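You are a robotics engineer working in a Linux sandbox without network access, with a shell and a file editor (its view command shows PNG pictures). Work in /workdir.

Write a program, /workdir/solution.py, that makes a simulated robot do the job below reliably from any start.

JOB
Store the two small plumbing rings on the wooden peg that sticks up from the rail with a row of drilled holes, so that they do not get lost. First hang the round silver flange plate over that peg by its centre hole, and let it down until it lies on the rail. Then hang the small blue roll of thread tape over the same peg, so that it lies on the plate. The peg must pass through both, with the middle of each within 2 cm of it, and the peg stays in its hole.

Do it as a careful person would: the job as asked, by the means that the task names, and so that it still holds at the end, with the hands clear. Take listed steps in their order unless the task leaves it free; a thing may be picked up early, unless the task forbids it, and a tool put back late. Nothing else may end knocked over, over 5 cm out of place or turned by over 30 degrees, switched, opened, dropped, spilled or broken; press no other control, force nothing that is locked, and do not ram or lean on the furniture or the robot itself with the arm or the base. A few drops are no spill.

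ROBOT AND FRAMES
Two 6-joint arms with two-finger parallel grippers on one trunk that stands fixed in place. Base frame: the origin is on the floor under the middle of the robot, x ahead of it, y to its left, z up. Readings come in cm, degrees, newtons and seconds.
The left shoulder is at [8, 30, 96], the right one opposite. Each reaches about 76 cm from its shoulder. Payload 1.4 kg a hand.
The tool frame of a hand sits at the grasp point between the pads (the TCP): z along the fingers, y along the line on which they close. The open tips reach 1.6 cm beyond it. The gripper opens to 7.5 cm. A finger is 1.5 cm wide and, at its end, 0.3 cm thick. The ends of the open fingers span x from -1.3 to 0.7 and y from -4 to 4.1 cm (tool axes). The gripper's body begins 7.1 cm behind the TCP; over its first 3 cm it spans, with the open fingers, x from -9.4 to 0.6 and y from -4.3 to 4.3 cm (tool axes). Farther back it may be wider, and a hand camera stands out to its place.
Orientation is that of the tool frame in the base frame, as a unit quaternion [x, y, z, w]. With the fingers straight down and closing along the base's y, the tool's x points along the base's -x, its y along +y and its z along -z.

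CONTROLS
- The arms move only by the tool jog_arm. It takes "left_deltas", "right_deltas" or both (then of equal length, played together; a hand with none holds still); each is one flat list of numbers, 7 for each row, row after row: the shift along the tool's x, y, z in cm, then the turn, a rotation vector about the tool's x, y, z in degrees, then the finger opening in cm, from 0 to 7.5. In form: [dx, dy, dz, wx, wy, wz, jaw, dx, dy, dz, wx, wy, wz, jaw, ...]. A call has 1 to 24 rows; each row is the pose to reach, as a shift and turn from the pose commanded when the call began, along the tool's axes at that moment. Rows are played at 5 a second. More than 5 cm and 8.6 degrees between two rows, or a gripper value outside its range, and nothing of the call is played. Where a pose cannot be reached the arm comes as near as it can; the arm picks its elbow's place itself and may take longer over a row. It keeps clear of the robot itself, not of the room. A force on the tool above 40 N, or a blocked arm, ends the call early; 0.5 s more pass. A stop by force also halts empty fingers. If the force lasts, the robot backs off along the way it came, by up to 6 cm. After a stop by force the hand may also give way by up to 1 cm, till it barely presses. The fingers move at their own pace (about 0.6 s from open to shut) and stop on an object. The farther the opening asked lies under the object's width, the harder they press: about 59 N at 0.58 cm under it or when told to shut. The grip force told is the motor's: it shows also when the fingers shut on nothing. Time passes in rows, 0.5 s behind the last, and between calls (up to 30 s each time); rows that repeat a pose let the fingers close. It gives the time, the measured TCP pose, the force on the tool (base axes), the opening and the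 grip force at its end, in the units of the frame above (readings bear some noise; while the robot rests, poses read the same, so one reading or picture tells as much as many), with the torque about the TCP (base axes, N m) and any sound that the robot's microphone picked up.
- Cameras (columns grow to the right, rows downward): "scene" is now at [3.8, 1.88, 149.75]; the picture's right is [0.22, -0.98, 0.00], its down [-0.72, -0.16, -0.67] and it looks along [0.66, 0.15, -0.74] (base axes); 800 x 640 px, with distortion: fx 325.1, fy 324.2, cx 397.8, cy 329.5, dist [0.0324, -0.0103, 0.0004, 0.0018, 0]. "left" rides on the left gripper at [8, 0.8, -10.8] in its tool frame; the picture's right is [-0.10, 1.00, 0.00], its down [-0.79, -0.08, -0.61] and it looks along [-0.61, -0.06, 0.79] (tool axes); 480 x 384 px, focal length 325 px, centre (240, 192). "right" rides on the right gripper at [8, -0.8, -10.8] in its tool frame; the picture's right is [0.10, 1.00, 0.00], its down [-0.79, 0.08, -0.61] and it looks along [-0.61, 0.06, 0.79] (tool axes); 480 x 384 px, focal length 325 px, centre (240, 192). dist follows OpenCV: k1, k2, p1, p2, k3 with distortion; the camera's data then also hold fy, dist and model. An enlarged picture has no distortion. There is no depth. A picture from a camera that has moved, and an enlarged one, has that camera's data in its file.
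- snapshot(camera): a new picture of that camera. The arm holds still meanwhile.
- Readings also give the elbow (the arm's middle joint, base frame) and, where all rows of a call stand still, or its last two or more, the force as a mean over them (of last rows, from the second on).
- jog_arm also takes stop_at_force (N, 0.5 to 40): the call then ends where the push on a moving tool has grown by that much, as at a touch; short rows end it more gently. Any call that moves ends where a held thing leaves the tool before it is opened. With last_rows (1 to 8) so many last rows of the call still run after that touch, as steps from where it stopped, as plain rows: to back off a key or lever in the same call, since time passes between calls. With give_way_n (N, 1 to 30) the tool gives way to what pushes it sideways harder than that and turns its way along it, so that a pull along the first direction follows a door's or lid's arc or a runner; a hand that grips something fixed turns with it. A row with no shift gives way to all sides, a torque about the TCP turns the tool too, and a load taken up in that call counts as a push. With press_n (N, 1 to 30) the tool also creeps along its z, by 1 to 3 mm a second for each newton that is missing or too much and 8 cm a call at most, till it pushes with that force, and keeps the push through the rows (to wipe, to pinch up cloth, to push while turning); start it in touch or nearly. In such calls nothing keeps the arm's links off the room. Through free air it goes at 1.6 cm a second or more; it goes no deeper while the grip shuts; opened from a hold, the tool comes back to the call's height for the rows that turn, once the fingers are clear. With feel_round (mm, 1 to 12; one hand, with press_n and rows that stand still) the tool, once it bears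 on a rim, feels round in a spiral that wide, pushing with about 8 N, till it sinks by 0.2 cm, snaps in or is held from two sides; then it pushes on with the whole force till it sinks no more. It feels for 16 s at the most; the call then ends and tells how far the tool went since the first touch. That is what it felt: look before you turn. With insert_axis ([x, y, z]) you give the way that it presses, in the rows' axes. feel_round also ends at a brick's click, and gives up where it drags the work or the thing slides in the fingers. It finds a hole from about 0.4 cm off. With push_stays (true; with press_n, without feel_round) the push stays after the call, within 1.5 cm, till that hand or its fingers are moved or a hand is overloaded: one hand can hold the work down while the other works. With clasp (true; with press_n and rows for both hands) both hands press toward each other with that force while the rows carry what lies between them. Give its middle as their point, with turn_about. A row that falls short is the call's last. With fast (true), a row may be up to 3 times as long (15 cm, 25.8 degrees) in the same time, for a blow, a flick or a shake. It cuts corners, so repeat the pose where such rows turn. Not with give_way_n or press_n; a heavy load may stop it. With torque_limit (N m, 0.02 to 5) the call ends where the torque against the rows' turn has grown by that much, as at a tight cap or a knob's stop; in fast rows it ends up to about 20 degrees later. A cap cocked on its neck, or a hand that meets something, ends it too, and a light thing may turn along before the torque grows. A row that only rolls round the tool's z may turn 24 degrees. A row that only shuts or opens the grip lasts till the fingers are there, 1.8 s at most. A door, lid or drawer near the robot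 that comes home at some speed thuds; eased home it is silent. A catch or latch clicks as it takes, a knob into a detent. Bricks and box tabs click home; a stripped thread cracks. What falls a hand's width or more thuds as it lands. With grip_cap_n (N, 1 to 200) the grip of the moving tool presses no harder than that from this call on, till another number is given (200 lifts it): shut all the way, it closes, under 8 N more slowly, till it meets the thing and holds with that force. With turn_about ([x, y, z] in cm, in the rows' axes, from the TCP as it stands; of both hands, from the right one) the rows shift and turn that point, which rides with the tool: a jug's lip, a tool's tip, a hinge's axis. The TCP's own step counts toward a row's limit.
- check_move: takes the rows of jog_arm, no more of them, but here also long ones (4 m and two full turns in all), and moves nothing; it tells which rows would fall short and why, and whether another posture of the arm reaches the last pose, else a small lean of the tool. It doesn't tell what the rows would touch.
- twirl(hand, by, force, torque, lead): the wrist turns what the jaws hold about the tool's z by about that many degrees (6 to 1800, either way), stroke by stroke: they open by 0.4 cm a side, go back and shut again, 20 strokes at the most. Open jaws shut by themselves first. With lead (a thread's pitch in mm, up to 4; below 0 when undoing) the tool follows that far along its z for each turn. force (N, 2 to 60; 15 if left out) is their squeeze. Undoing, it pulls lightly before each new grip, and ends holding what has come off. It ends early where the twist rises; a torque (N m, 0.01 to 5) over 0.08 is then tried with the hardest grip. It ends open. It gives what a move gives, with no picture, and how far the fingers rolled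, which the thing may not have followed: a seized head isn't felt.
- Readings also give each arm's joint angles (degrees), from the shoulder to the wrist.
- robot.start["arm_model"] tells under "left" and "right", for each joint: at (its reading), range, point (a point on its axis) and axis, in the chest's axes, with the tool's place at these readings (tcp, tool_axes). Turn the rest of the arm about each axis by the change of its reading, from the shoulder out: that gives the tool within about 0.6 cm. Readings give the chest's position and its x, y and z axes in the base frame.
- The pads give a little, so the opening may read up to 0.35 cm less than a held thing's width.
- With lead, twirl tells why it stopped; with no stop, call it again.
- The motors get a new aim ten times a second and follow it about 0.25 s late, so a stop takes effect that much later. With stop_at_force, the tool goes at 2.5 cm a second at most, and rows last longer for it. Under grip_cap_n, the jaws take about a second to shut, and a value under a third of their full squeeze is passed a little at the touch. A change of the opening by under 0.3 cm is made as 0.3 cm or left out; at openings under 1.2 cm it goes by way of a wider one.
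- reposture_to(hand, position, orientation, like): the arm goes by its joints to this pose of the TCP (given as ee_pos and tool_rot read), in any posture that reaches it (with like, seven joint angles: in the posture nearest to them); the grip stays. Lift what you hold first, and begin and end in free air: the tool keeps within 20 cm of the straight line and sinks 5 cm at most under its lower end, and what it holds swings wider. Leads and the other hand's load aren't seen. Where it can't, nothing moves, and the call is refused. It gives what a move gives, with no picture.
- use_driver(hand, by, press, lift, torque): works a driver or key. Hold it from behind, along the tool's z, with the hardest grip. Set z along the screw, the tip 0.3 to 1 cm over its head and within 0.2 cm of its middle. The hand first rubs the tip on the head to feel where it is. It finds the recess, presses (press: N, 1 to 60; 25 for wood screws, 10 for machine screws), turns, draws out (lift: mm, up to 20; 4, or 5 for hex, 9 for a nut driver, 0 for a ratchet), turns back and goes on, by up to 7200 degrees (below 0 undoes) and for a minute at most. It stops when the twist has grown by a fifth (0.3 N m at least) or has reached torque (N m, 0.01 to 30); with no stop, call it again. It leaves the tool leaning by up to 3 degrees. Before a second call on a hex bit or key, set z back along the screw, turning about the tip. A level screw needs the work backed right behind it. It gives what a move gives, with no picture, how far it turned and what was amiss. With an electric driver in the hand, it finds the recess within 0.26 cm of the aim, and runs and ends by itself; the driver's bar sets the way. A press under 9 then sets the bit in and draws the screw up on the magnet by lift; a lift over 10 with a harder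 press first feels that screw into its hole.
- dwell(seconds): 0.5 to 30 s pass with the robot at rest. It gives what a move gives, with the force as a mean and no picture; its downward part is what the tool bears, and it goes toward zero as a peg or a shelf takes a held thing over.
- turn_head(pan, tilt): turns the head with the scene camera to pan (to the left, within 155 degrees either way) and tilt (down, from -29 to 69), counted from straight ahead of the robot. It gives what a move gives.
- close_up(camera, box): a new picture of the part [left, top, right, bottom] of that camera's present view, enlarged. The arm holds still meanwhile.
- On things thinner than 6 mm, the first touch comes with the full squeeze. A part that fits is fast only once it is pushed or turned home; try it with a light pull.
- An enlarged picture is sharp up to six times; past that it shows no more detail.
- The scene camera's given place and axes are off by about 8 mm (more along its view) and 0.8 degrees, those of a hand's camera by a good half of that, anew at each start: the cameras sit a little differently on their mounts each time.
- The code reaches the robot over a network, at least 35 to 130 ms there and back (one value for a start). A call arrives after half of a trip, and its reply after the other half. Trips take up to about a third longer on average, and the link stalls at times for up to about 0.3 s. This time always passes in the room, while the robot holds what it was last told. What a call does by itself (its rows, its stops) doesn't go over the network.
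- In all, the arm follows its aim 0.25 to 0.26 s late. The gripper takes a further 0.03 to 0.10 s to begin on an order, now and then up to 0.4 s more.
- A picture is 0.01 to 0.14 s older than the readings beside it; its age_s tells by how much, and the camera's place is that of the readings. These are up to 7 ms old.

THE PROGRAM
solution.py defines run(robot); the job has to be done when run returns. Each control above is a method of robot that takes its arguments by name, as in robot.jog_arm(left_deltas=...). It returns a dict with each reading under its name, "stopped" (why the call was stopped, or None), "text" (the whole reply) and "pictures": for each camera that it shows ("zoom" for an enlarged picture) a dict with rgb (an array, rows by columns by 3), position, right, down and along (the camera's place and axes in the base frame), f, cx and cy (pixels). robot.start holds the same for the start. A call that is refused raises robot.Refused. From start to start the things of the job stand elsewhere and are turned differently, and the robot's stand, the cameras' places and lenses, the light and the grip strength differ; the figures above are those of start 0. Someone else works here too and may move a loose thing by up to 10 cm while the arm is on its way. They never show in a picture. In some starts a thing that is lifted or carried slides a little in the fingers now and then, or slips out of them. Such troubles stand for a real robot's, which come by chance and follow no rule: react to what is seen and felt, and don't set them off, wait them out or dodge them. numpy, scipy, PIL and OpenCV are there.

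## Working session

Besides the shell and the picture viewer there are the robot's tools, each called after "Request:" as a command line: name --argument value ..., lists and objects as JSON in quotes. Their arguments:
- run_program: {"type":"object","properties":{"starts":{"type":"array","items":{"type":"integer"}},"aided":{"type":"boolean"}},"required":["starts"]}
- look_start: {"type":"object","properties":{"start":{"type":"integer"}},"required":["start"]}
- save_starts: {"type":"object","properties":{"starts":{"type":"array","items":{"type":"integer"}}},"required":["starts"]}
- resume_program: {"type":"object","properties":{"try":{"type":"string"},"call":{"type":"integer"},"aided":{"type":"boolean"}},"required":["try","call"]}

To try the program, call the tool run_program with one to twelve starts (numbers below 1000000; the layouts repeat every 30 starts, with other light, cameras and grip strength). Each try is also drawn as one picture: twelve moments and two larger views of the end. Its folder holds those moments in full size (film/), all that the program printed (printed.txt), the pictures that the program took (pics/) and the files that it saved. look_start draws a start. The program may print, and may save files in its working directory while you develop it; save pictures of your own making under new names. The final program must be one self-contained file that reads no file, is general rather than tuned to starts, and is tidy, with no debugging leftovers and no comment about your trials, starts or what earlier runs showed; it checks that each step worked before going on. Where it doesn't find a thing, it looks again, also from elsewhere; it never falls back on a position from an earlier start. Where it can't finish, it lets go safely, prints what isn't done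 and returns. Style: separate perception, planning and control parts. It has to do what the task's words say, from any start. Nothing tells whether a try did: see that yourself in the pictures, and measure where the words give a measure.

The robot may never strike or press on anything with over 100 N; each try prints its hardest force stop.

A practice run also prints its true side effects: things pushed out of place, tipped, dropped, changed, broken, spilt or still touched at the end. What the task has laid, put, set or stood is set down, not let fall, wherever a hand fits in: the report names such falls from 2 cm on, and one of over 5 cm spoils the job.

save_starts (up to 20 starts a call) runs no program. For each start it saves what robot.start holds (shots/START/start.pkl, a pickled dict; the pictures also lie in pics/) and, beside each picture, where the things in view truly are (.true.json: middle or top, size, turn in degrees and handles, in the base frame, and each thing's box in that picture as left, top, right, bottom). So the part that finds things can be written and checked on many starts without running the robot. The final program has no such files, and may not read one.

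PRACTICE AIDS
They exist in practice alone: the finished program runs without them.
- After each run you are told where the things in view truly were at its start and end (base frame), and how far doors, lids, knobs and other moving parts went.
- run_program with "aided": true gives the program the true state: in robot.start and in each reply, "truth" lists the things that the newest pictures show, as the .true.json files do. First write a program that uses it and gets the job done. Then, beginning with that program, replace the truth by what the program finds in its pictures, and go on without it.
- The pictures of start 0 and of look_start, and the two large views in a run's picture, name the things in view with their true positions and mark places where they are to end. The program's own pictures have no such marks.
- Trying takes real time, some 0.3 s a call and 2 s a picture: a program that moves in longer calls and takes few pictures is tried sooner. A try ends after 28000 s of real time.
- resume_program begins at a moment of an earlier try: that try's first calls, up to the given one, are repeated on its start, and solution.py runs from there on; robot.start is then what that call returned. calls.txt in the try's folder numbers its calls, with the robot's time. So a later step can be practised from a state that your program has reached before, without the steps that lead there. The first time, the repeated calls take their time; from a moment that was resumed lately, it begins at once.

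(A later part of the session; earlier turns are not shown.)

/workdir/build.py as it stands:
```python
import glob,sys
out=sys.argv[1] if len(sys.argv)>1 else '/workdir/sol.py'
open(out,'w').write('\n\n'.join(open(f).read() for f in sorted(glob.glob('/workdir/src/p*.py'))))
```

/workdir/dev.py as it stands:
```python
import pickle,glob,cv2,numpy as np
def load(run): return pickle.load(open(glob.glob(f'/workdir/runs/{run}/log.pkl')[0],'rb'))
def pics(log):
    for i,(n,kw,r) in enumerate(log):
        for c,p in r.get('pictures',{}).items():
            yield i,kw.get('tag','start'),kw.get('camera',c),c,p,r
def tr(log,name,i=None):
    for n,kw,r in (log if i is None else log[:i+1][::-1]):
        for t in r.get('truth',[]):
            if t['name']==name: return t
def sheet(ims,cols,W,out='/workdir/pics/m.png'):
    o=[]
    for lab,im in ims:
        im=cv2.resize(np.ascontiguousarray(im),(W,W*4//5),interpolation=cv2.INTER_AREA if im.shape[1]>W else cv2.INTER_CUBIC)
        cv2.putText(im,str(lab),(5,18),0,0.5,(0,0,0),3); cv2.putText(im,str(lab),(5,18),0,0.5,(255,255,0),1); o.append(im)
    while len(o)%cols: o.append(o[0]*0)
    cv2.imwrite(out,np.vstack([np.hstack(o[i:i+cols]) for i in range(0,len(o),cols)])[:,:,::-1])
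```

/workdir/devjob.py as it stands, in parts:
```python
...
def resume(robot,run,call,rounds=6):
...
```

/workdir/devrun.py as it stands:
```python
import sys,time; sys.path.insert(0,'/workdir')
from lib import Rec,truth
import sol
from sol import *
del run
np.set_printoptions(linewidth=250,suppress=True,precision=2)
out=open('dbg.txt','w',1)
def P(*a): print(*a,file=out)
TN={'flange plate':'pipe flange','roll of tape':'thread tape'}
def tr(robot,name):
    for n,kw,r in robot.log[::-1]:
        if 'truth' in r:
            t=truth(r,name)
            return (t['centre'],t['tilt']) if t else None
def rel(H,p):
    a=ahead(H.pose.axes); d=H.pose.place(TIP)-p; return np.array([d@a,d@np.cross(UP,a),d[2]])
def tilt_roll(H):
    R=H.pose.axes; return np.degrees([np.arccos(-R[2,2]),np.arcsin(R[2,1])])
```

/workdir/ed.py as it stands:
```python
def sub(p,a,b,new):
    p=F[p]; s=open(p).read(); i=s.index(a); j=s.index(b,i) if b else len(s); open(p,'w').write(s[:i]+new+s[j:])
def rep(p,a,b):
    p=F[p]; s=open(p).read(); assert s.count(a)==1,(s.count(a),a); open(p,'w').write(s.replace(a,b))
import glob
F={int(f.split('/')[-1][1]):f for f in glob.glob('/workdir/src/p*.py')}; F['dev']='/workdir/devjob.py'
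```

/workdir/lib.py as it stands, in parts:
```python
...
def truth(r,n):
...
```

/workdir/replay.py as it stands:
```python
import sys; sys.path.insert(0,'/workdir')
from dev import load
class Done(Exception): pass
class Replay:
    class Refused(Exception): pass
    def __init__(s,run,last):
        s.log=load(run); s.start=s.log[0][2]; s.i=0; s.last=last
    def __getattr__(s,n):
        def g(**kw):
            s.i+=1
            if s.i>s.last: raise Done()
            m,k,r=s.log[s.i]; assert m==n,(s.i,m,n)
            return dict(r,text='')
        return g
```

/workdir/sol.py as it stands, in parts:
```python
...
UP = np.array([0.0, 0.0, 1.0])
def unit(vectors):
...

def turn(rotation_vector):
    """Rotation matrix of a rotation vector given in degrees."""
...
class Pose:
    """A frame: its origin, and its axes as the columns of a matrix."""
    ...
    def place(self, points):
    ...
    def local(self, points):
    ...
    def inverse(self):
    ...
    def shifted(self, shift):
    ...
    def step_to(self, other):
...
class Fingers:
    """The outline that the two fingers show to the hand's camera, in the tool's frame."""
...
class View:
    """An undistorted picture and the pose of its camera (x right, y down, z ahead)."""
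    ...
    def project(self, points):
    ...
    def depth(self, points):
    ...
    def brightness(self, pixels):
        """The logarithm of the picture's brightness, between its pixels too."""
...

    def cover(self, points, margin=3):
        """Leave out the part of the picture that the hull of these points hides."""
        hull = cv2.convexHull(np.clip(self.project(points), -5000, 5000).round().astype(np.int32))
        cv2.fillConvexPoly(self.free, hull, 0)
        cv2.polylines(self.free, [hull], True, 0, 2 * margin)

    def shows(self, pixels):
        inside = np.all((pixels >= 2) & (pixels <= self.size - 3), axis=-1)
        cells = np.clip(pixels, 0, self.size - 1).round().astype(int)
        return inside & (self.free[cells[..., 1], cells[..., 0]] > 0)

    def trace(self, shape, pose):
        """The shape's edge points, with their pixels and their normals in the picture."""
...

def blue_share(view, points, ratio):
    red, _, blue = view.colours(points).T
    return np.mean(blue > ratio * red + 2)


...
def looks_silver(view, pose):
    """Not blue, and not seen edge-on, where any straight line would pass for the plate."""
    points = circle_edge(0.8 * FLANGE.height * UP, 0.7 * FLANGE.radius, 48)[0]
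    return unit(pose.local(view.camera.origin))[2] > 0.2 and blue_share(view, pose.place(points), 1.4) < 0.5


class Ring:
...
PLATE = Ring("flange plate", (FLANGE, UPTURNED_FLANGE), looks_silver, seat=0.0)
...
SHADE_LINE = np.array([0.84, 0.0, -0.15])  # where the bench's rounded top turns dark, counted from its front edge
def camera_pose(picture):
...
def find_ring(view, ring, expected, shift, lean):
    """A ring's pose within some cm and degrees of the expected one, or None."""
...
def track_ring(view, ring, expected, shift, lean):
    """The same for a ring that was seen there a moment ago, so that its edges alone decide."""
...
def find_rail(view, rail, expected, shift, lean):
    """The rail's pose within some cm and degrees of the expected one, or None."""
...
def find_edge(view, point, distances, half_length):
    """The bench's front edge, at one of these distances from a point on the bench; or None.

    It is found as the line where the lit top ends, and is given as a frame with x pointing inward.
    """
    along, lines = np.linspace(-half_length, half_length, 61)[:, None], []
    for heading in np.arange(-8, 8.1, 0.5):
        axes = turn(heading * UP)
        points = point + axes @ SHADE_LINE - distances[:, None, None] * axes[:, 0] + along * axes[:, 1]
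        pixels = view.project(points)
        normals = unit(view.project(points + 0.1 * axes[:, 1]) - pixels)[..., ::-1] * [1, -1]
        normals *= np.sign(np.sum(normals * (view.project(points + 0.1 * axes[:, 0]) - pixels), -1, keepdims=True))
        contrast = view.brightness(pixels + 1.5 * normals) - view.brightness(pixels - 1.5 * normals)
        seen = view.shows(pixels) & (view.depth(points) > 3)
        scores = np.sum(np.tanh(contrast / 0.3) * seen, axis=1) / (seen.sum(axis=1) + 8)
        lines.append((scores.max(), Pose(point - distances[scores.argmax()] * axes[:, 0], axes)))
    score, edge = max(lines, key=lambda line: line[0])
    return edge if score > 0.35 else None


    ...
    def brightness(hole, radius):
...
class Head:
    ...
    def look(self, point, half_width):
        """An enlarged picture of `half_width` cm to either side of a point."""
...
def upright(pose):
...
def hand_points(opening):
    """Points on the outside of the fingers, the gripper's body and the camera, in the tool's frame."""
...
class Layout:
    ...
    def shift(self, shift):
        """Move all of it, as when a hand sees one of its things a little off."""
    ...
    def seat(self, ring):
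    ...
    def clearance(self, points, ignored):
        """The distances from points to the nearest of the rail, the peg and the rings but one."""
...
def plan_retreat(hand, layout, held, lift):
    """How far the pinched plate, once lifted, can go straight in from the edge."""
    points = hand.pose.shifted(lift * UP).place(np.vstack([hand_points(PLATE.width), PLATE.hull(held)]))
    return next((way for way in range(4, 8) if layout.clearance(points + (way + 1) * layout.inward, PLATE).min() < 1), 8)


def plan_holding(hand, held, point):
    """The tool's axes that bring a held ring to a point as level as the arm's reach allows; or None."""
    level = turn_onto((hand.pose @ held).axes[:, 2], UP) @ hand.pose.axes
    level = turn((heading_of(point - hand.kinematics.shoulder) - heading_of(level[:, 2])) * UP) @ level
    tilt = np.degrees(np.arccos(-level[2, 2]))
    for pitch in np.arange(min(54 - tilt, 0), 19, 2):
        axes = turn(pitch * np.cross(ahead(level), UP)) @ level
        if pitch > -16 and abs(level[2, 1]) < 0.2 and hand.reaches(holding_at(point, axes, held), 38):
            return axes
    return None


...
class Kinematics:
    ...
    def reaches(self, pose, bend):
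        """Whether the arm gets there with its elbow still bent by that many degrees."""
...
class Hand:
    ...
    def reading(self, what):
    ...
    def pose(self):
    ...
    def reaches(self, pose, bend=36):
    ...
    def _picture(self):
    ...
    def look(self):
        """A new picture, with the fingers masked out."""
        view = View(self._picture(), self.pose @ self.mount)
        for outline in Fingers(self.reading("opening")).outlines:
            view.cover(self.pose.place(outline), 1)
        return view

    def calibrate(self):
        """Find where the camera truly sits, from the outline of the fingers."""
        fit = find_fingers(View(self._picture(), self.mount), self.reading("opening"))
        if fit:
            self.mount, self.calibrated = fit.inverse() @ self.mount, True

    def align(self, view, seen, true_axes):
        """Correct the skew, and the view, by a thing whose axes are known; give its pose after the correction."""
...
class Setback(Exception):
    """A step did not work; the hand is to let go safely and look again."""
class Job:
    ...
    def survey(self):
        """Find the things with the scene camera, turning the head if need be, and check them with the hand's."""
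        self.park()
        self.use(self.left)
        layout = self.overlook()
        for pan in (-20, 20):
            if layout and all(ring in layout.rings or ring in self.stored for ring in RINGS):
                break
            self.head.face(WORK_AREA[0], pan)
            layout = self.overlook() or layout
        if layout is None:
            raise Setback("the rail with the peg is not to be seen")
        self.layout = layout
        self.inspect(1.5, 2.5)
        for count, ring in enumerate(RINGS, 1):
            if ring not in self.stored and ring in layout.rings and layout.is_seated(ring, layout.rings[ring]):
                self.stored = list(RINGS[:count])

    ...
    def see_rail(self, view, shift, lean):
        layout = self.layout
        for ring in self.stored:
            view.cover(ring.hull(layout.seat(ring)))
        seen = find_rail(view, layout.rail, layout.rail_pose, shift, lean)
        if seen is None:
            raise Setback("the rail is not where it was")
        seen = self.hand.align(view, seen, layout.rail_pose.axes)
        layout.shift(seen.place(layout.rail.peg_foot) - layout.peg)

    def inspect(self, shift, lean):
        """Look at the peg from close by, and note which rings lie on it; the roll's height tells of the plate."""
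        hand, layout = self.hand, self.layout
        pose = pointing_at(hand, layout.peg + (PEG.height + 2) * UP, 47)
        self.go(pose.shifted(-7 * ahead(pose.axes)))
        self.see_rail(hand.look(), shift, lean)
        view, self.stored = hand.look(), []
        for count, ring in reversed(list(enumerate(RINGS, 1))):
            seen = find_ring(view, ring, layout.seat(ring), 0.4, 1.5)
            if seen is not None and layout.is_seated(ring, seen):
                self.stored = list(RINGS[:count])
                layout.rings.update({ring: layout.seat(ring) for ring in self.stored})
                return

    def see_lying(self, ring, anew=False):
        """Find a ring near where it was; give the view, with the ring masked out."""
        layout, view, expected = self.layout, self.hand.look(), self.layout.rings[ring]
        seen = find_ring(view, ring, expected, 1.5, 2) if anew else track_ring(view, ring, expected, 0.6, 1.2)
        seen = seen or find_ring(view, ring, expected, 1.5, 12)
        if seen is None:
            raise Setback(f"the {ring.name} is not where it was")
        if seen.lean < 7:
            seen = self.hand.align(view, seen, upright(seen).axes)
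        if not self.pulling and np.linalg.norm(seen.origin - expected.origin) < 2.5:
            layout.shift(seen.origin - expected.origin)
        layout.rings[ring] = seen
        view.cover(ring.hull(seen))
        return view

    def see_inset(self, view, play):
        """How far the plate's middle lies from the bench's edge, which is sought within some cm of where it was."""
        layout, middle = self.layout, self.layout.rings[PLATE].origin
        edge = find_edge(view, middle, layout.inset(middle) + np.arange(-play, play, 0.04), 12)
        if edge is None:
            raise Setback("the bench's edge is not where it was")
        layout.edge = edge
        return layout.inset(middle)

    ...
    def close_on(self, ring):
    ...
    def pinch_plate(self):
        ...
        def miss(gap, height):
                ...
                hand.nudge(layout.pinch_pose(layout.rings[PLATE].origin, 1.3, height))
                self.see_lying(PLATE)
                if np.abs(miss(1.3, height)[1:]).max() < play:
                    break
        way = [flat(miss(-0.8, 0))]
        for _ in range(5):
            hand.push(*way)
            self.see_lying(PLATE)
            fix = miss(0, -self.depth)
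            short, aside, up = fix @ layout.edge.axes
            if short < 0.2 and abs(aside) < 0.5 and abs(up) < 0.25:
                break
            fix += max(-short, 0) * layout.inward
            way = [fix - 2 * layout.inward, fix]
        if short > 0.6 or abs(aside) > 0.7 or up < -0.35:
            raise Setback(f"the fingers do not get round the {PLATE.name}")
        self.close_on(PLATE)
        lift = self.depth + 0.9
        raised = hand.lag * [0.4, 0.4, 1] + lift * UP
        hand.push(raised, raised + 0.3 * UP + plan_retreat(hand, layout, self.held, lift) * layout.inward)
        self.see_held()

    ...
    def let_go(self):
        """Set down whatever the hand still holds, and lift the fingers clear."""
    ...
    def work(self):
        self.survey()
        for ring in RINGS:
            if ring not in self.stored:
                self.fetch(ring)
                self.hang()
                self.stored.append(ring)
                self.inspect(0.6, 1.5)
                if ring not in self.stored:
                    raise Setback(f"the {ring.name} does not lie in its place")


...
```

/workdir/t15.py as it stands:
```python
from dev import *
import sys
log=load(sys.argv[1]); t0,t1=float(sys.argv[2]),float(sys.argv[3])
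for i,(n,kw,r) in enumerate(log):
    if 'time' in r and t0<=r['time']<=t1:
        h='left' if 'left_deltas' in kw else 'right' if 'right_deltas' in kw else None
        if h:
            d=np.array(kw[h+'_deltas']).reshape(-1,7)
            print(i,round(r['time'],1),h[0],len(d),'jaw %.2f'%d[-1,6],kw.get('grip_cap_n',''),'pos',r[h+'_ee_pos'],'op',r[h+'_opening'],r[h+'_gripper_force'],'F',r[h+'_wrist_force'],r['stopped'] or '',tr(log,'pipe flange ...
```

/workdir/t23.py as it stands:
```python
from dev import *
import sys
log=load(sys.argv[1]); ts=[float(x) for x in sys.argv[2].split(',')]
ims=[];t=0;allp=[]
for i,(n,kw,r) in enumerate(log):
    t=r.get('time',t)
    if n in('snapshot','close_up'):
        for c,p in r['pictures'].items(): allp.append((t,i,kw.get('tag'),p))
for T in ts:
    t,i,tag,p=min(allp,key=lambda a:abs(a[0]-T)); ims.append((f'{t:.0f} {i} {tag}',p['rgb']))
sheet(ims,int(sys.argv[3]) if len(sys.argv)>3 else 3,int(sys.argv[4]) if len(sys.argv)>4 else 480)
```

```bash
cd /workdir; cat > t46.py <<'E'
from replay import *
import sol, numpy as np, cv2
from sol import *
from dev import sheet
np.set_printoptions(precision=2,suppress=True,linewidth=200)
run=sys.argv[1]; want=[int(x) for x in sys.argv[2].split(',')]; R=Replay(run,max(want)); ims=[]
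lo=sol.locate
def locate(shape,view,expected,spread,is_good,**k):
    p=lo(shape,view,expected,spread,is_good,**k)
    if R.i in want:
        im=cv2.resize(view.rgb,None,fx=2,fy=2)
        for q,c in ((expected,(255,0,0)),(p,(0,255,0))):
            if q is not None:
                for x in view.trace(shape,q)[1]: cv2.circle(im,tuple(int(v) for v in (x+.5)*2),1,c,-1)
        if p is not None: ims.append((str(R.i),im[:480]))
        pic=R.log[R.i][2]['pictures']['left']; print(R.i,pic['position'],pic.get('age_s'),view.camera.origin,R.log[R.i][2].get('left_ee_pos'),R.log[R.i][2].get('time'))
    return p
sol.locate=locate
j=Job(R)
try:
    for k in range(6):
        try: j.work(); break
        except Setback as e: j.let_go()
except Done: pass
sheet(ims,2,720)
E
python t46.py 044_start85 96,97,133,134
```

```text
96 [ 45.17  20.15 100.2 ] 0.098 [45.65 20.33 99.07] None None
97 [ 45.27  20.12 100.39] 0.119 [45.7  20.39 99.29] None None
97 [ 45.27  20.12 100.39] 0.119 [45.7  20.39 99.29] None None
133 [ 45.01  20.12 100.08] 0.117 [45.46 20.25 98.91] None None
134 [ 45.03  20.14 100.1 ] 0.104 [45.52 20.41 98.99] None None
134 [ 45.03  20.14 100.1 ] 0.104 [45.52 20.41 98.99] None None
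```

View /workdir/pics/m.png

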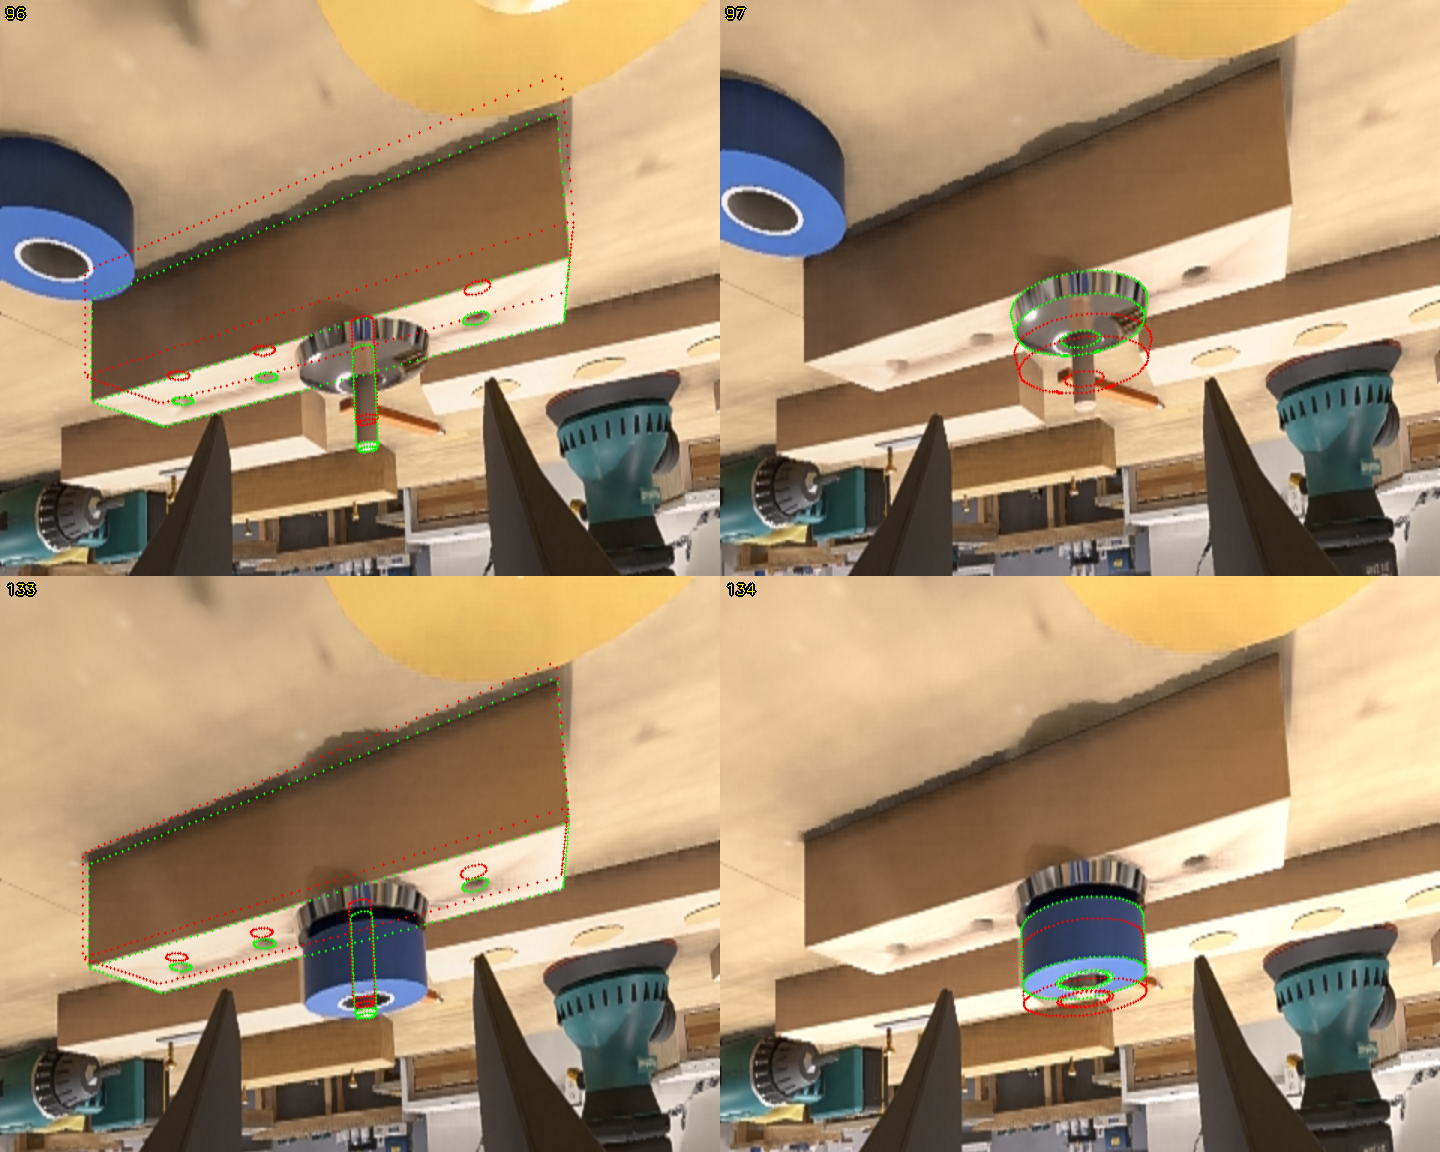

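```bash
cd /workdir; cat > t47.py <<'E'
from dev import *
from sol import *
import sys,glob
np.set_printoptions(precision=2,suppress=True,linewidth=200)
def rp(r): return Pose(r['left_ee_pos'],Rotation.from_quat(r['left_tool_rot']).as_matrix())
for d in sorted(glob.glob(f'runs/{sys.argv[1]}_start*')):
    log=load(d[5:]); m=rp(log[0][2]).inverse()@camera_pose(log[0][2]['pictures']['left']); last=log[0][2]; out=[]; nxt=[]
    for i,(n,kw,r) in enumerate(log):
        if 'left_ee_pos' in r: last=r
        if n=='snapshot' and 'left' in r['pictures']:
            p=camera_pose(r['pictures']['left'])@m.inverse(); s=rp(last).step_to(p); out.append((np.linalg.norm(s[3:]),np.linalg.norm(s[:3]),i,kw['tag']))
    a=np.array([o[:2] for o in out]); print(d,'median',np.median(a,0),'worst',[(round(float(x),1),round(float(y),2),i,t) for x,y,i,t in sorted(out)[::-1][:4]], list(log[2][2].keys()) if d.endswith('76') else '')
E
python t47.py 044
```

```text
runs/044_start76 median [0.11 0.04] worst [(0.2, 0.02, 51, 'down'), (0.2, 0.04, 61, 'tow'), (0.2, 0.05, 118, 'down'), (0.2, 0.05, 46, 'inspect')] ['stopped', 'taken', 'truth', 'pictures']
runs/044_start77 median [0.08 0.04] worst [(0.2, 0.02, 84, 'pinch'), (0.2, 0.07, 109, 'tow'), (0.2, 0.05, 52, 'down'), (0.1, 0.07, 48, 'tow')] 
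runs/044_start78 median [0.13 0.04] worst [(0.2, 0.03, 64, 'pinch'), (0.2, 0.06, 79, 'hang'), (0.2, 0.06, 103, 'down'), (0.2, 0.06, 99, 'down')] 
runs/044_start79 median [0.13 0.04] worst [(0.2, 0.08, 9, 'inspect'), (0.2, 0.04, 16, 'down'), (0.2, 0.07, 8, 'inspect'), (0.2, 0.04, 88, 'hang')] 
runs/044_start80 median [0.12 0.05] worst [(0.2, 0.02, 153, 'down'), (0.2, 0.05, 123, 'pinch'), (0.2, 0.02, 79, 'tow'), (0.2, 0.03, 175, 'hang')] 
runs/044_start81 median [0.09 0.05] worst [(0.2, 0.16, 99, 'hang'), (0.2, 0.06, 48, 'tow'), (0.2, 0.06, 36, 'tow'), (0.2, 0.03, 42, 'tow')] 
runs/044_start82 median [0.08 0.05] worst [(0.2, 0.07, 12, 'down'), (0.2, 0.04, 24, 'tow'), (0.2, 0.03, 71, 'hang'), (0.1, 0.05, 40, 'pinch')] 
runs/044_start83 median [0.11 0.05] worst [(0.3, 0.19, 101, 'hang'), (0.2, 0.24, 103, 'hang'), (0.2, 0.09, 99, 'hang'), (0.2, 0.07, 65, 'hang')] 
runs/044_start84 median [0.14 0.09] worst [(0.2, 0.12, 20, 'down'), (0.2, 0.09, 42, 'tow'), (0.2, 0.1, 85, 'down'), (0.2, 0.09, 87, 'down')] 
runs/044_start85 median [0.07 0.04] worst [(0.4, 0.32, 97, 'inspect'), (0.2, 0.13, 134, 'inspect'), (0.2, 0.05, 9, 'inspect'), (0.2, 0.08, 133, 'inspect')] 
```

```bash
cd /workdir; cat > t48.py <<'E'
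import pickle,glob,numpy as np
from sol import *
np.set_printoptions(precision=2,suppress=True,linewidth=200)
E=[e for f in sorted(glob.glob('cache/edges_*.pkl')) for e in pickle.load(open(f,'rb'))]
def fe(view,point,distances,half_length,scale,off):
    along, lines = np.linspace(-half_length, half_length, 61)[:, None], []
    for heading in np.arange(-8, 8.1, 0.5):
        axes = turn(heading * UP)
        points = point + axes @ SHADE_LINE - distances[:, None, None] * axes[:, 0] + along * axes[:, 1]
        pixels = view.project(points)
        normals = unit(view.project(points + 0.1 * axes[:, 1]) - pixels)[..., ::-1] * [1, -1]
        normals *= np.sign(np.sum(normals * (view.project(points + 0.1 * axes[:, 0]) - pixels), -1, keepdims=True))
        contrast = view.brightness(pixels + off * normals) - view.brightness(pixels - off * normals)
        seen = view.shows(pixels) & (view.depth(points) > 3)
        scores = np.sum(np.tanh(contrast / scale) * seen, axis=1) / (seen.sum(axis=1) + 8)
        lines.append((scores.max(), distances[scores.argmax()],heading,scores))
    s,d,h,_=max(lines,key=lambda l:l[0]); sec=max(l[3][np.abs(distances-d)>0.7].max(initial=0) for l in lines)
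    return s,d,h,sec
V=[]
for run,i,rgb,f,c,o,ax,free,pt,ds,true,got in E:
    v=View({'rgb':rgb,'f':f,'cx':c[0]+.5,'cy':c[1]+.5},Pose(o,ax)); v.free=free; V.append(v)
for scale,off in ((.3,1.5),(.15,1.5),(.15,2.5),(.08,2)):
    r=np.array([fe(v,e[8],e[9],12,scale,off) for v,e in zip(V,E)]); err=r[:,1]-[e[10] for e in E]; near=np.array([e[10]<1.6 for e in E])
    print(scale,off,'n',len(E),'score low',np.sort(r[:,0])[:8],'second max',np.sort(r[:,3])[-3:],'err near mean %.2f sd %.2f'%(err[near].mean(),err[near].std()),np.sort(err[near])[[0,-1]],'all',np.sort(err)[[0,1,-2,-1]])
    print('   failed ones',[(r[k].round(2).tolist(),round(e[10],1)) for k,e in enumerate(E) if e[11] is None])
E
python t48.py
```

```text
0.3 1.5 n 77 score low [0.26 0.31 0.33 0.36 0.36 0.38 0.39 0.42] second max [0.45 0.5  0.52] err near mean -0.04 sd 0.10 [-0.21  0.13] all [-0.23 -0.21  0.23  0.27]
   failed ones [([0.33, 4.38, 1.0, 0.07], 4.2), ([0.26, 5.03, 0.5, 0.09], 4.8), ([0.31, 4.48, 0.5, 0.09], 4.3)]
0.15 1.5 n 77 score low [0.44 0.52 0.53 0.53 0.55 0.56 0.59 0.6 ] second max [0.51 0.53 0.56] err near mean -0.05 sd 0.15 [-0.29  0.17] all [-0.29 -0.29  0.24  0.27]
   failed ones [([0.53, 4.38, 1.0, 0.13], 4.2), ([0.44, 5.03, 0.5, 0.16], 4.8), ([0.52, 4.48, 0.5, 0.16], 4.3)]
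0.15 2.5 n 77 score low [0.55 0.59 0.62 0.64 0.64 0.65 0.66 0.66] second max [0.65 0.84 0.84] err near mean -0.03 sd 0.17 [-0.29  0.39] all [-0.29 -0.29  0.35  0.39]
   failed ones [([0.62, 4.42, 0.5, 0.18], 4.2), ([0.55, 5.03, 0.0, 0.22], 4.8), ([0.59, 4.48, 0.5, 0.22], 4.3)]
0.08 2 n 77 score low [0.64 0.7  0.7  0.7  0.71 0.71 0.72 0.73] second max [0.67 0.85 0.85] err near mean -0.04 sd 0.18 [-0.34  0.39] all [-0.43 -0.34  0.35  0.39]
   failed ones [([0.71, 4.42, 1.0, 0.23], 4.2), ([0.64, 5.03, 0.0, 0.28], 4.8), ([0.7, 4.48, 0.5, 0.26], 4.3)]
```

```bash
cd /workdir; sed 's/array//g' runs/044_start77/dbg.txt | cut -c1-150 | grep -v both | sed -n '44,52p'; python t15.py 044_start77 118 130 | cut -c1-200;  python t15.py 044_start77 196 228 | cut -c1-200; python t23.py 044_start77 205,210,214,224 2 560
```

```text
   inset 1.17 true 1.3 head 1.5
  pull [-0.3   0.11] [2.96 0.17 0.18] [5.7, -4.3, 1.6] ([48.4, -7.4, 90.5], 0)
   inset 0.87 true 1.0 head 1.5
   inset 0.99 true 1.0 head 1.5
  pinch [-3.32 -0.27  1.71] [1.7, -3.0, 1.1]
  pinch [-3.43 -0.08 -1.06] [-1.8, 0.4, 0.0]
  pinch [-2.9  -0.06 -2.01] [-4.6, 5.4, -0.9]
  pinch [-2.11 -0.07 -1.95] [-7.1, 4.0, 0.0]
  pinch [-3.95  0.42 -3.12] [-7.8, 5.6, -0.6]
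81 118.6 l 4 jaw 7.50  pos [44.45, -9.0, 91.2] op 7.49 0.1 F [-1.1, 1.0, 1.5]  [48.4, -8.3, 90.5]
83 120.7 l 7 jaw 7.50  pos [46.02, -8.94, 91.01] op 7.49 0.0 F [-4.9, 5.6, 0.3]  [48.4, -8.3, 90.5]
85 122.3 l 3 jaw 6.50 200 pos [46.07, -9.03, 91.01] op 6.46 0.0 F [-5.1, 5.3, 0.4]  [48.4, -8.3, 90.5]
86 123.8 l 3 jaw 4.50 20 pos [46.08, -9.02, 91.03] op 5.89 17.8 F [0.7, -3.0, 3.5]  [48.4, -8.4, 90.5]
87 129.2 l 24 jaw 4.50  pos [52.5, -8.85, 94.16] op 4.38 0.1 F [3.1, -4.1, 1.2] stopped in row 20 (left hand): the held thing left the tool; the commanded pose is now the measured one [54.2, -8.6, 90.
136 198.3 l 16 jaw 7.50  pos [50.44, -8.86, 96.56] op 7.49 0.1 F [-5.8, 4.3, -2.8]  [48.4, -7.4, 90.5]
137 199.4 l 3 jaw 7.50 200 pos [50.44, -8.86, 96.57] op 7.49 0.0 F [-5.2, 4.2, -2.2]  [48.4, -7.4, 90.5]
138 201.8 l 9 jaw 7.50  pos [43.65, -8.21, 96.0] op 7.49 0.0 F [1.8, -0.5, -0.6]  [48.4, -7.4, 90.5]
140 204.9 l 9 jaw 7.50  pos [44.05, -8.34, 94.12] op 7.49 0.1 F [1.7, -3.0, 1.1]  [48.4, -7.4, 90.5]
142 207.9 l 11 jaw 7.50  pos [44.5, -8.16, 91.24] op 7.49 0.0 F [-1.8, 0.4, 0.0]  [48.4, -7.4, 90.5]
144 209.6 l 5 jaw 7.50  pos [45.11, -8.23, 90.26] op 7.49 0.1 F [-4.6, 5.4, -0.9]  [48.4, -7.4, 90.5]
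146 211.8 l 7 jaw 7.50  pos [46.14, -8.11, 90.21] op 7.49 0.1 F [-7.1, 4.0, 0.0]  [48.4, -7.4, 90.5]
148 214.8 l 11 jaw 7.50  pos [46.15, -7.72, 89.45] op 7.49 0.0 F [-7.8, 5.6, -0.6]  [48.4, -7.4, 90.5]
150 217.7 l 10 jaw 7.50  pos [46.15, -7.65, 89.42] op 7.49 0.0 F [-14.0, 6.7, 0.3]  [48.4, -7.4, 90.5]
152 220.5 l 10 jaw 7.50  pos [46.36, -7.74, 89.5] op 7.49 0.1 F [-17.6, 8.4, -0.3]  [48.4, -7.4, 90.5]
154 223.8 l 10 jaw 7.50  pos [46.34, -7.65, 89.58] op 7.49 0.0 F [-11.5, -1.6, 3.6]  [48.4, -7.4, 90.5]
156 225.3 l 3 jaw 7.50 200 pos [46.34, -7.65, 89.58] op 7.49 0.0 F [-10.5, -1.2, 4.2]  [48.4, -7.4, 90.5]
```

View /workdir/pics/m.png

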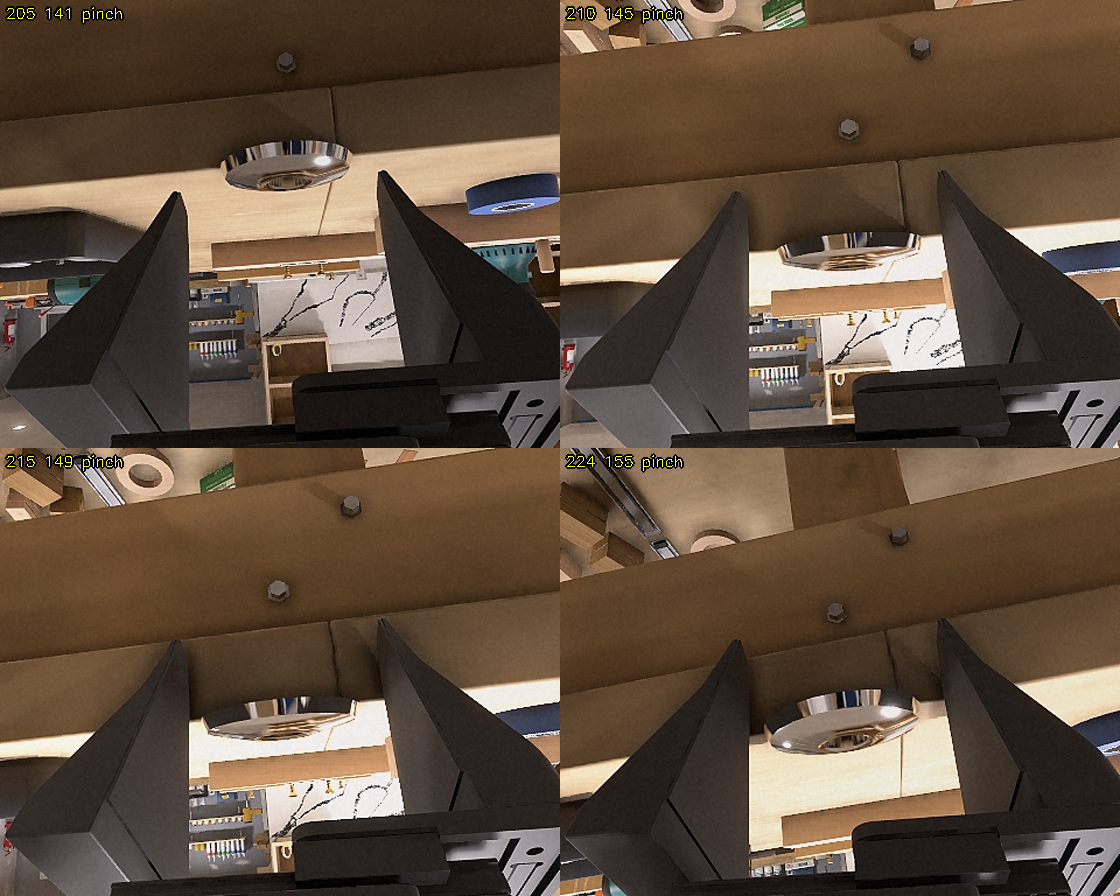

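```bash
cd /workdir; sed -i 's/if p is not None: ims.append((str(R.i),im\[:480\]))/if p is not None: ims.append((str(R.i),im[200:620,180:800]))/' t46.py; python t46.py 044_start77 143,145,147,149,151,153 >/dev/null; python - <<'E'
import cv2
im=cv2.imread('/workdir/pics/m.png'); cv2.imwrite('/workdir/pics/m.png',cv2.resize(im,None,fx=.75,fy=.75,interpolation=cv2.INTER_AREA))
E
```

```text
(no output)
```

View /workdir/pics/m.png

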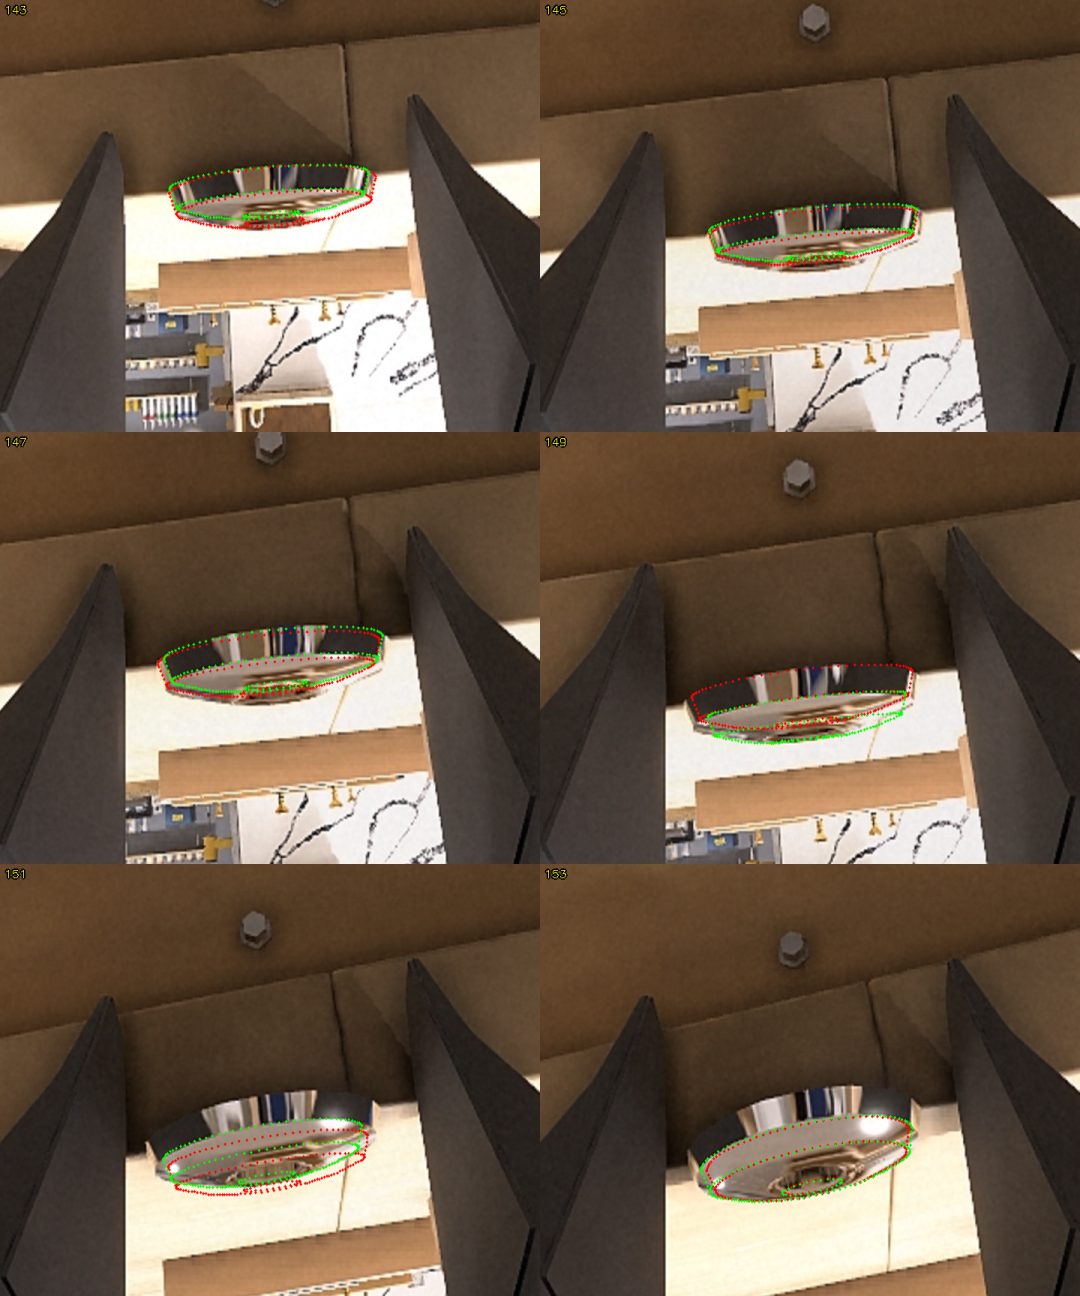

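```bash
cd /workdir; cat > t49.py <<'E'
from dev import *
from sol import *
import sys,glob,re
def rp(r): return Pose(r['left_ee_pos'],Rotation.from_quat(r['left_tool_rot']).as_matrix())
for d in sorted(glob.glob(f'runs/{sys.argv[1]}_start*')):
    log=load(d[5:]); c=rp(log[0][2]); line=[]
    for i,(n,kw,r) in enumerate(log):
        if 'left_deltas' in kw:
            x=np.array(kw['left_deltas']).reshape(-1,7)[-1]; c=c@Pose(x[:3],turn(x[3:6])); p=rp(r)
            if kw.get('tag')=='pinch' and x[6]>7: line.append('%.2f'%(p.origin-c.origin)[0])
            elif line: print(d[-2:],'lagx',*line); line=[]
            if r['stopped']: c=p
    e=[]
    for l in open(d+'/dbg.txt'):
        if l.startswith('  both'):
            v=[np.array(m.split(),float) for m in re.findall(r'\[([^\]]*)\]',l)[:2]]
            if len(v[1])==3 and v[0][2]<5: e.append(v[0]-v[1])
    e=np.array(e); print('   hang err x %.2f..%.2f y %.2f..%.2f z %.2f..%.2f'%tuple(np.c_[e.min(0),e.max(0)].ravel()), '| pinch', [l.split('] ')[0][8:].strip()+']' for l in open(d+'/dbg.txt') if l.startswith('  pinch')][-2:])
E
python t49.py 044
```

```text
76 lagx -0.21 -0.02 -0.02 0.01 -0.48
   hang err x -0.06..0.17 y -0.10..0.04 z -0.04..0.14 | pinch ['[-2.79  0.1  -1.28]', '[-1.46  0.05 -1.63]']
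77 lagx -0.26 -0.12 -0.00 -0.18 -0.61
77 lagx -0.12
77 lagx -0.13 -0.08 -0.05 -1.08 -1.54 -3.86 -5.99 -7.11 -7.11
77 lagx 0.12 0.03 -0.40
   hang err x -0.04..0.16 y -0.15..0.03 z -0.01..0.09 | pinch ['[-3.24 -0.13 -1.76]', '[-1.4  -0.25 -2.21]']
78 lagx -0.08 -0.06 -0.08 -0.02 0.11 -0.48 -0.48
   hang err x -0.05..0.41 y -0.15..0.01 z -0.03..0.12 | pinch ['[-1.25  0.19 -1.19]', '[-1.34 -0.09 -1.31]']
79 lagx -0.14 -0.15 -0.00 -0.23 -0.05 -1.15 -1.17 -1.18 -1.17
   hang err x 0.03..0.18 y -0.07..0.06 z -0.06..0.10 | pinch ['[-1.55 -0.11 -1.25]', '[-1.55  0.07 -1.69]']
80 lagx -0.20 0.02 0.06 0.10 -0.41
   hang err x 0.08..0.21 y -0.09..0.14 z -0.07..0.08 | pinch ['[-2.58  0.05 -1.4]', '[-1.22 -0.07 -1.73]']
81 lagx -0.23 -0.12 -0.15 -0.19 -0.63
   hang err x -0.01..0.10 y -0.11..0.10 z -0.03..0.11 | pinch ['[-2.92  0.13 -1.39]', '[-1.42 -0.23 -1.37]']
82 lagx -0.14 0.04 0.03 0.14 0.06 -0.14 -0.23 -0.46
   hang err x 0.08..0.38 y -0.12..0.02 z -0.04..0.11 | pinch ['[-2.15  0.44 -1.49]', '[-1.72 -0.44 -1.34]']
83 lagx -0.02 0.11 0.06 0.09 -0.44
   hang err x -0.04..0.26 y -0.22..0.09 z -0.12..0.03 | pinch ['[-2.82  0.03 -1.42]', '[-1.5   0.09 -1.47]']
84 lagx -0.13 -0.10 -0.17 -0.57 -0.76
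   hang err x 0.01..0.12 y -0.08..0.01 z -0.09..0.09 | pinch ['[-1.43 -0.06 -0.55]', '[-1.59 -0.05 -1.66]']
85 lagx -0.17 -0.07 -0.09 -0.68
   hang err x 0.01..0.14 y -0.06..0.06 z -0.01..0.08 | pinch ['[-2.9   0.09 -1.48]', '[-1.53  0.24 -1.55]']
```

```bash
cd /workdir; cat > e4.py <<'E'
from ed import *
rep(0,'import cv2','import copy\n\nimport cv2')
sub(3,'    def cover(','    def shows','''    def without(self, *things, margin=3):
        """The view less those parts that things hide, each of which is given by its corner points."""
        view = copy.copy(self)
        view.free = self.free.copy()
        for points in things:
            hull = cv2.convexHull(np.clip(self.project(points), -5000, 5000).round().astype(np.int32))
            cv2.fillConvexPoly(view.free, hull, 0)
            cv2.polylines(view.free, [hull], True, 0, 2 * margin)
        return view

    def steepness(self, pose):
        """The sine of the angle under which the camera looks down on a frame's x-y plane."""
        return unit(pose.local(self.camera.origin))[2]

''')
rep(4,'unit(pose.local(view.camera.origin))[2] > 0.2 and','view.steepness(pose) > GRAZING and')
rep(4,'def blue_share','''GRAZING = 0.2  # under this steepness a view tells little of how the plate leans


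def blue_share''')
rep(4,'score > 0.35','score > 0.2')
sub(6,'        view = View(self._picture(), self.pose @ self.mount)','    def calibrate','''        fingers = [self.pose.place(outline) for outline in Fingers(self.reading("opening")).outlines]
        return View(self._picture(), self.pose @ self.mount).without(*fingers, margin=1)

''')
sub(7,'        for ring in self.stored:\n            view.cover','        if seen is None:\n            raise Setback("the rail is not','''        bare = view.without(*[ring.hull(layout.seat(ring)) for ring in self.stored])
        seen = find_rail(bare, layout.rail, layout.rail_pose, shift, lean)
        seen = seen or find_rail(bare, layout.rail, layout.rail_pose, 1.8, 3)
''')
rep(7,'''        self.see_rail(hand.look(), shift, lean)
        view, self.stored = hand.look(), []
''','''        view = hand.look()
        self.see_rail(view, 1.5, 2.5)
        self.stored = []
''')
rep(7,'def inspect(self, shift, lean):','def inspect(self):')
rep(7,'self.inspect(1.5, 2.5)','self.inspect()')
rep(7,'self.inspect(0.6, 1.5)','self.inspect()')
sub(7,'        seen = find_ring(view, ring, expected, 1.5, 2) if anew','    def see_inset','''        grazing = view.steepness(expected) < GRAZING
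        if anew:
            seen = find_ring(view, ring, expected, 1.5, 2)
        else:
            seen = track_ring(view, ring, expected, *((0.4, 0.5) if grazing else (0.6, 1.2)))
        seen = seen or find_ring(view, ring, expected, 1.5, 12)
        if seen is None:
            raise Setback(f"the {ring.name} is not where it was")
        if seen.lean < 7:
            seen = upright(seen) if grazing else self.hand.align(view, seen, upright(seen).axes)
        if not self.pulling and np.linalg.norm(seen.origin - expected.origin) < 2.5:
            layout.shift(seen.origin - expected.origin)
        layout.rings[ring] = seen
        return view.without(ring.hull(seen))

''')
rep(7,'''        view.cover(ring.hull(seen))
        return view
''','''        return view.without(ring.hull(seen))
''')
sub(7,'            fix = miss(0, -self.depth)','        self.close_on(PLATE)','''            short, aside, up = miss(0, -self.depth) @ layout.edge.axes
            if short < 0 or hand.lag @ layout.inward < -0.8:
                short = 0
            if short < 0.2 and abs(aside) < 0.5 and abs(up) < 0.25:
                break
            fix = layout.edge.axes @ [min(short, 1.0), aside, up]
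            way = [fix - 2 * layout.inward, fix]
        if short > 0.6 or abs(aside) > 0.7 or abs(up) > 0.4:
            raise Setback(f"the fingers do not get round the {PLATE.name}")
''')
sub(5,'    points = hand.pose.shifted(lift * UP)','\n\ndef plan_holding','''    points = np.vstack([hand_points(PLATE.width), PLATE.hull(held)])
    for way in range(4, 8):
        farther = hand.pose.shifted(lift * UP + (way + 1) * layout.inward)
        if layout.clearance(farther.place(points), PLATE).min() < 1 or not hand.reaches(farther, 27):
            return way
    return 8
''')
E
python e4.py; python build.py; grep -n "cover\|GRAZING" sol.py; cat > solution.py <<'E'
import sys; sys.path.insert(0,'/workdir')
from devjob import *
import devjob
def run(robot):
    M=Rotation.from_quat(robot.start['left_tool_rot']).as_matrix(); d=M.T@np.array([4.5,0,4.5])
    rows=[np.r_[d*(k+1)/3,0,0,0,4.5] for k in range(3)]+[np.r_[d+M.T@[0,.3*k,0],0,0,0,4.5] for k in range(20)]
    r=robot.jog_arm(left_deltas=[float(x) for x in np.ravel(rows)])
    r=robot.jog_arm(left_deltas=[0,0,0,0,0,0,7.5]*10)
    t=truth(r,'pipe flange'); P(t and (t['centre'],t['tilt']))
    if t and t['tilt']>170: robot.start=r; resume(robot,'036_start60',56)
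E
```

```text
419:GRAZING = 0.2  # under this steepness a view tells little of how the plate leans
435:    return view.steepness(pose) > GRAZING and blue_share(view, pose.place(points), 1.4) < 0.5
1136:        grazing = view.steepness(expected) < GRAZING
```

Request:
resume_program --try "036_start60" --call 56 --aided true

```text
start 60: the program ran to its end; ended at 185 s after 72 calls; force stops 0; side effects: flange tipped; picture: runs/045_start60/film.png
truly, at the start (base frame, cm): pipe flange middle [55.0, 5.0, 90.5], turned 0.0 degrees; fitter's bench top top [93.0, 5.0, 90.0], turned 90.0 degrees; thread tape middle [64.5, 5.8, 90.7], turned -92.0 degrees; sanding disc middle [55.5, 32.0, 90.1], turned 0.0 degrees; cabinet knob middle [57.3, -32.0, 91.7], turned 65.0 degrees; shelf pin middle [55.0, -20.0, 90.8], turned 178.0 degrees; hardware tray middle [61.0, -25.0, 91.5], turned 90.0 degrees; cabinet knob middle [61.8, -32.4, 91.7], turned 93.0 degrees; cup hinge middle [62.4, -25.4, 91.1], turned -171.0 degrees; wood glue bottle middle [58.0, 47.0, 98.4], turned 60.0 degrees; cabinet knob middle [65.8, -32.3, 91.7], turned 95.0 degrees; shelf pin middle [59.3, -12.4, 90.8], turned -163.0 degrees; joining peg middle [65.0, 23.5, 93.7], turned 0.0 degrees; cup hinge middle [62.5, -17.3, 91.1], turned -177.0 degrees; dowelled rail middle [65.0, 21.0, 91.7], turned 90.0 degrees; shelf pin middle [63.3, -12.5, 90.8], turned -171.0 degrees
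truly, at the end (base frame, cm): pipe flange middle [65.4, 23.6, 93.8], turned -159.0 degrees; fitter's bench top top [93.0, 5.0, 90.0], turned 90.0 degrees; thread tape middle [65.3, 23.5, 95.0], turned -106.0 degrees; sanding disc middle [55.5, 32.0, 90.1], turned 0.0 degrees; cabinet knob middle [57.3, -32.0, 91.7], turned 65.0 degrees; shelf pin middle [55.0, -20.0, 90.8], turned 178.0 degrees; hardware tray middle [61.0, -25.0, 91.5], turned 90.0 degrees; cabinet knob middle [61.8, -32.4, 91.7], turned 93.0 degrees; wood glue bottle middle [58.0, 47.0, 98.4], turned 60.0 degrees; cup hinge middle [62.4, -25.4, 91.1], turned -171.0 degrees; joining peg middle [65.0, 23.5, 93.7], turned 0.0 degrees; dowelled rail middle [65.0, 21.0, 91.7], turned 90.0 degrees; cabinet knob middle [65.8, -32.3, 91.7], turned 95.0 degrees; shelf pin middle [59.3, -12.4, 90.8], turned -163.0 degrees; cup hinge middle [62.5, -17.3, 91.1], turned -177.0 degrees; shelf pin middle [63.3, -12.5, 90.8], turned -171.0 degrees
truly, parts that move: hinge stile screw slides from 0 (shut) to 14 (open) mm: 0 at the start, 0 to 0 on the way, 0 at the end
```

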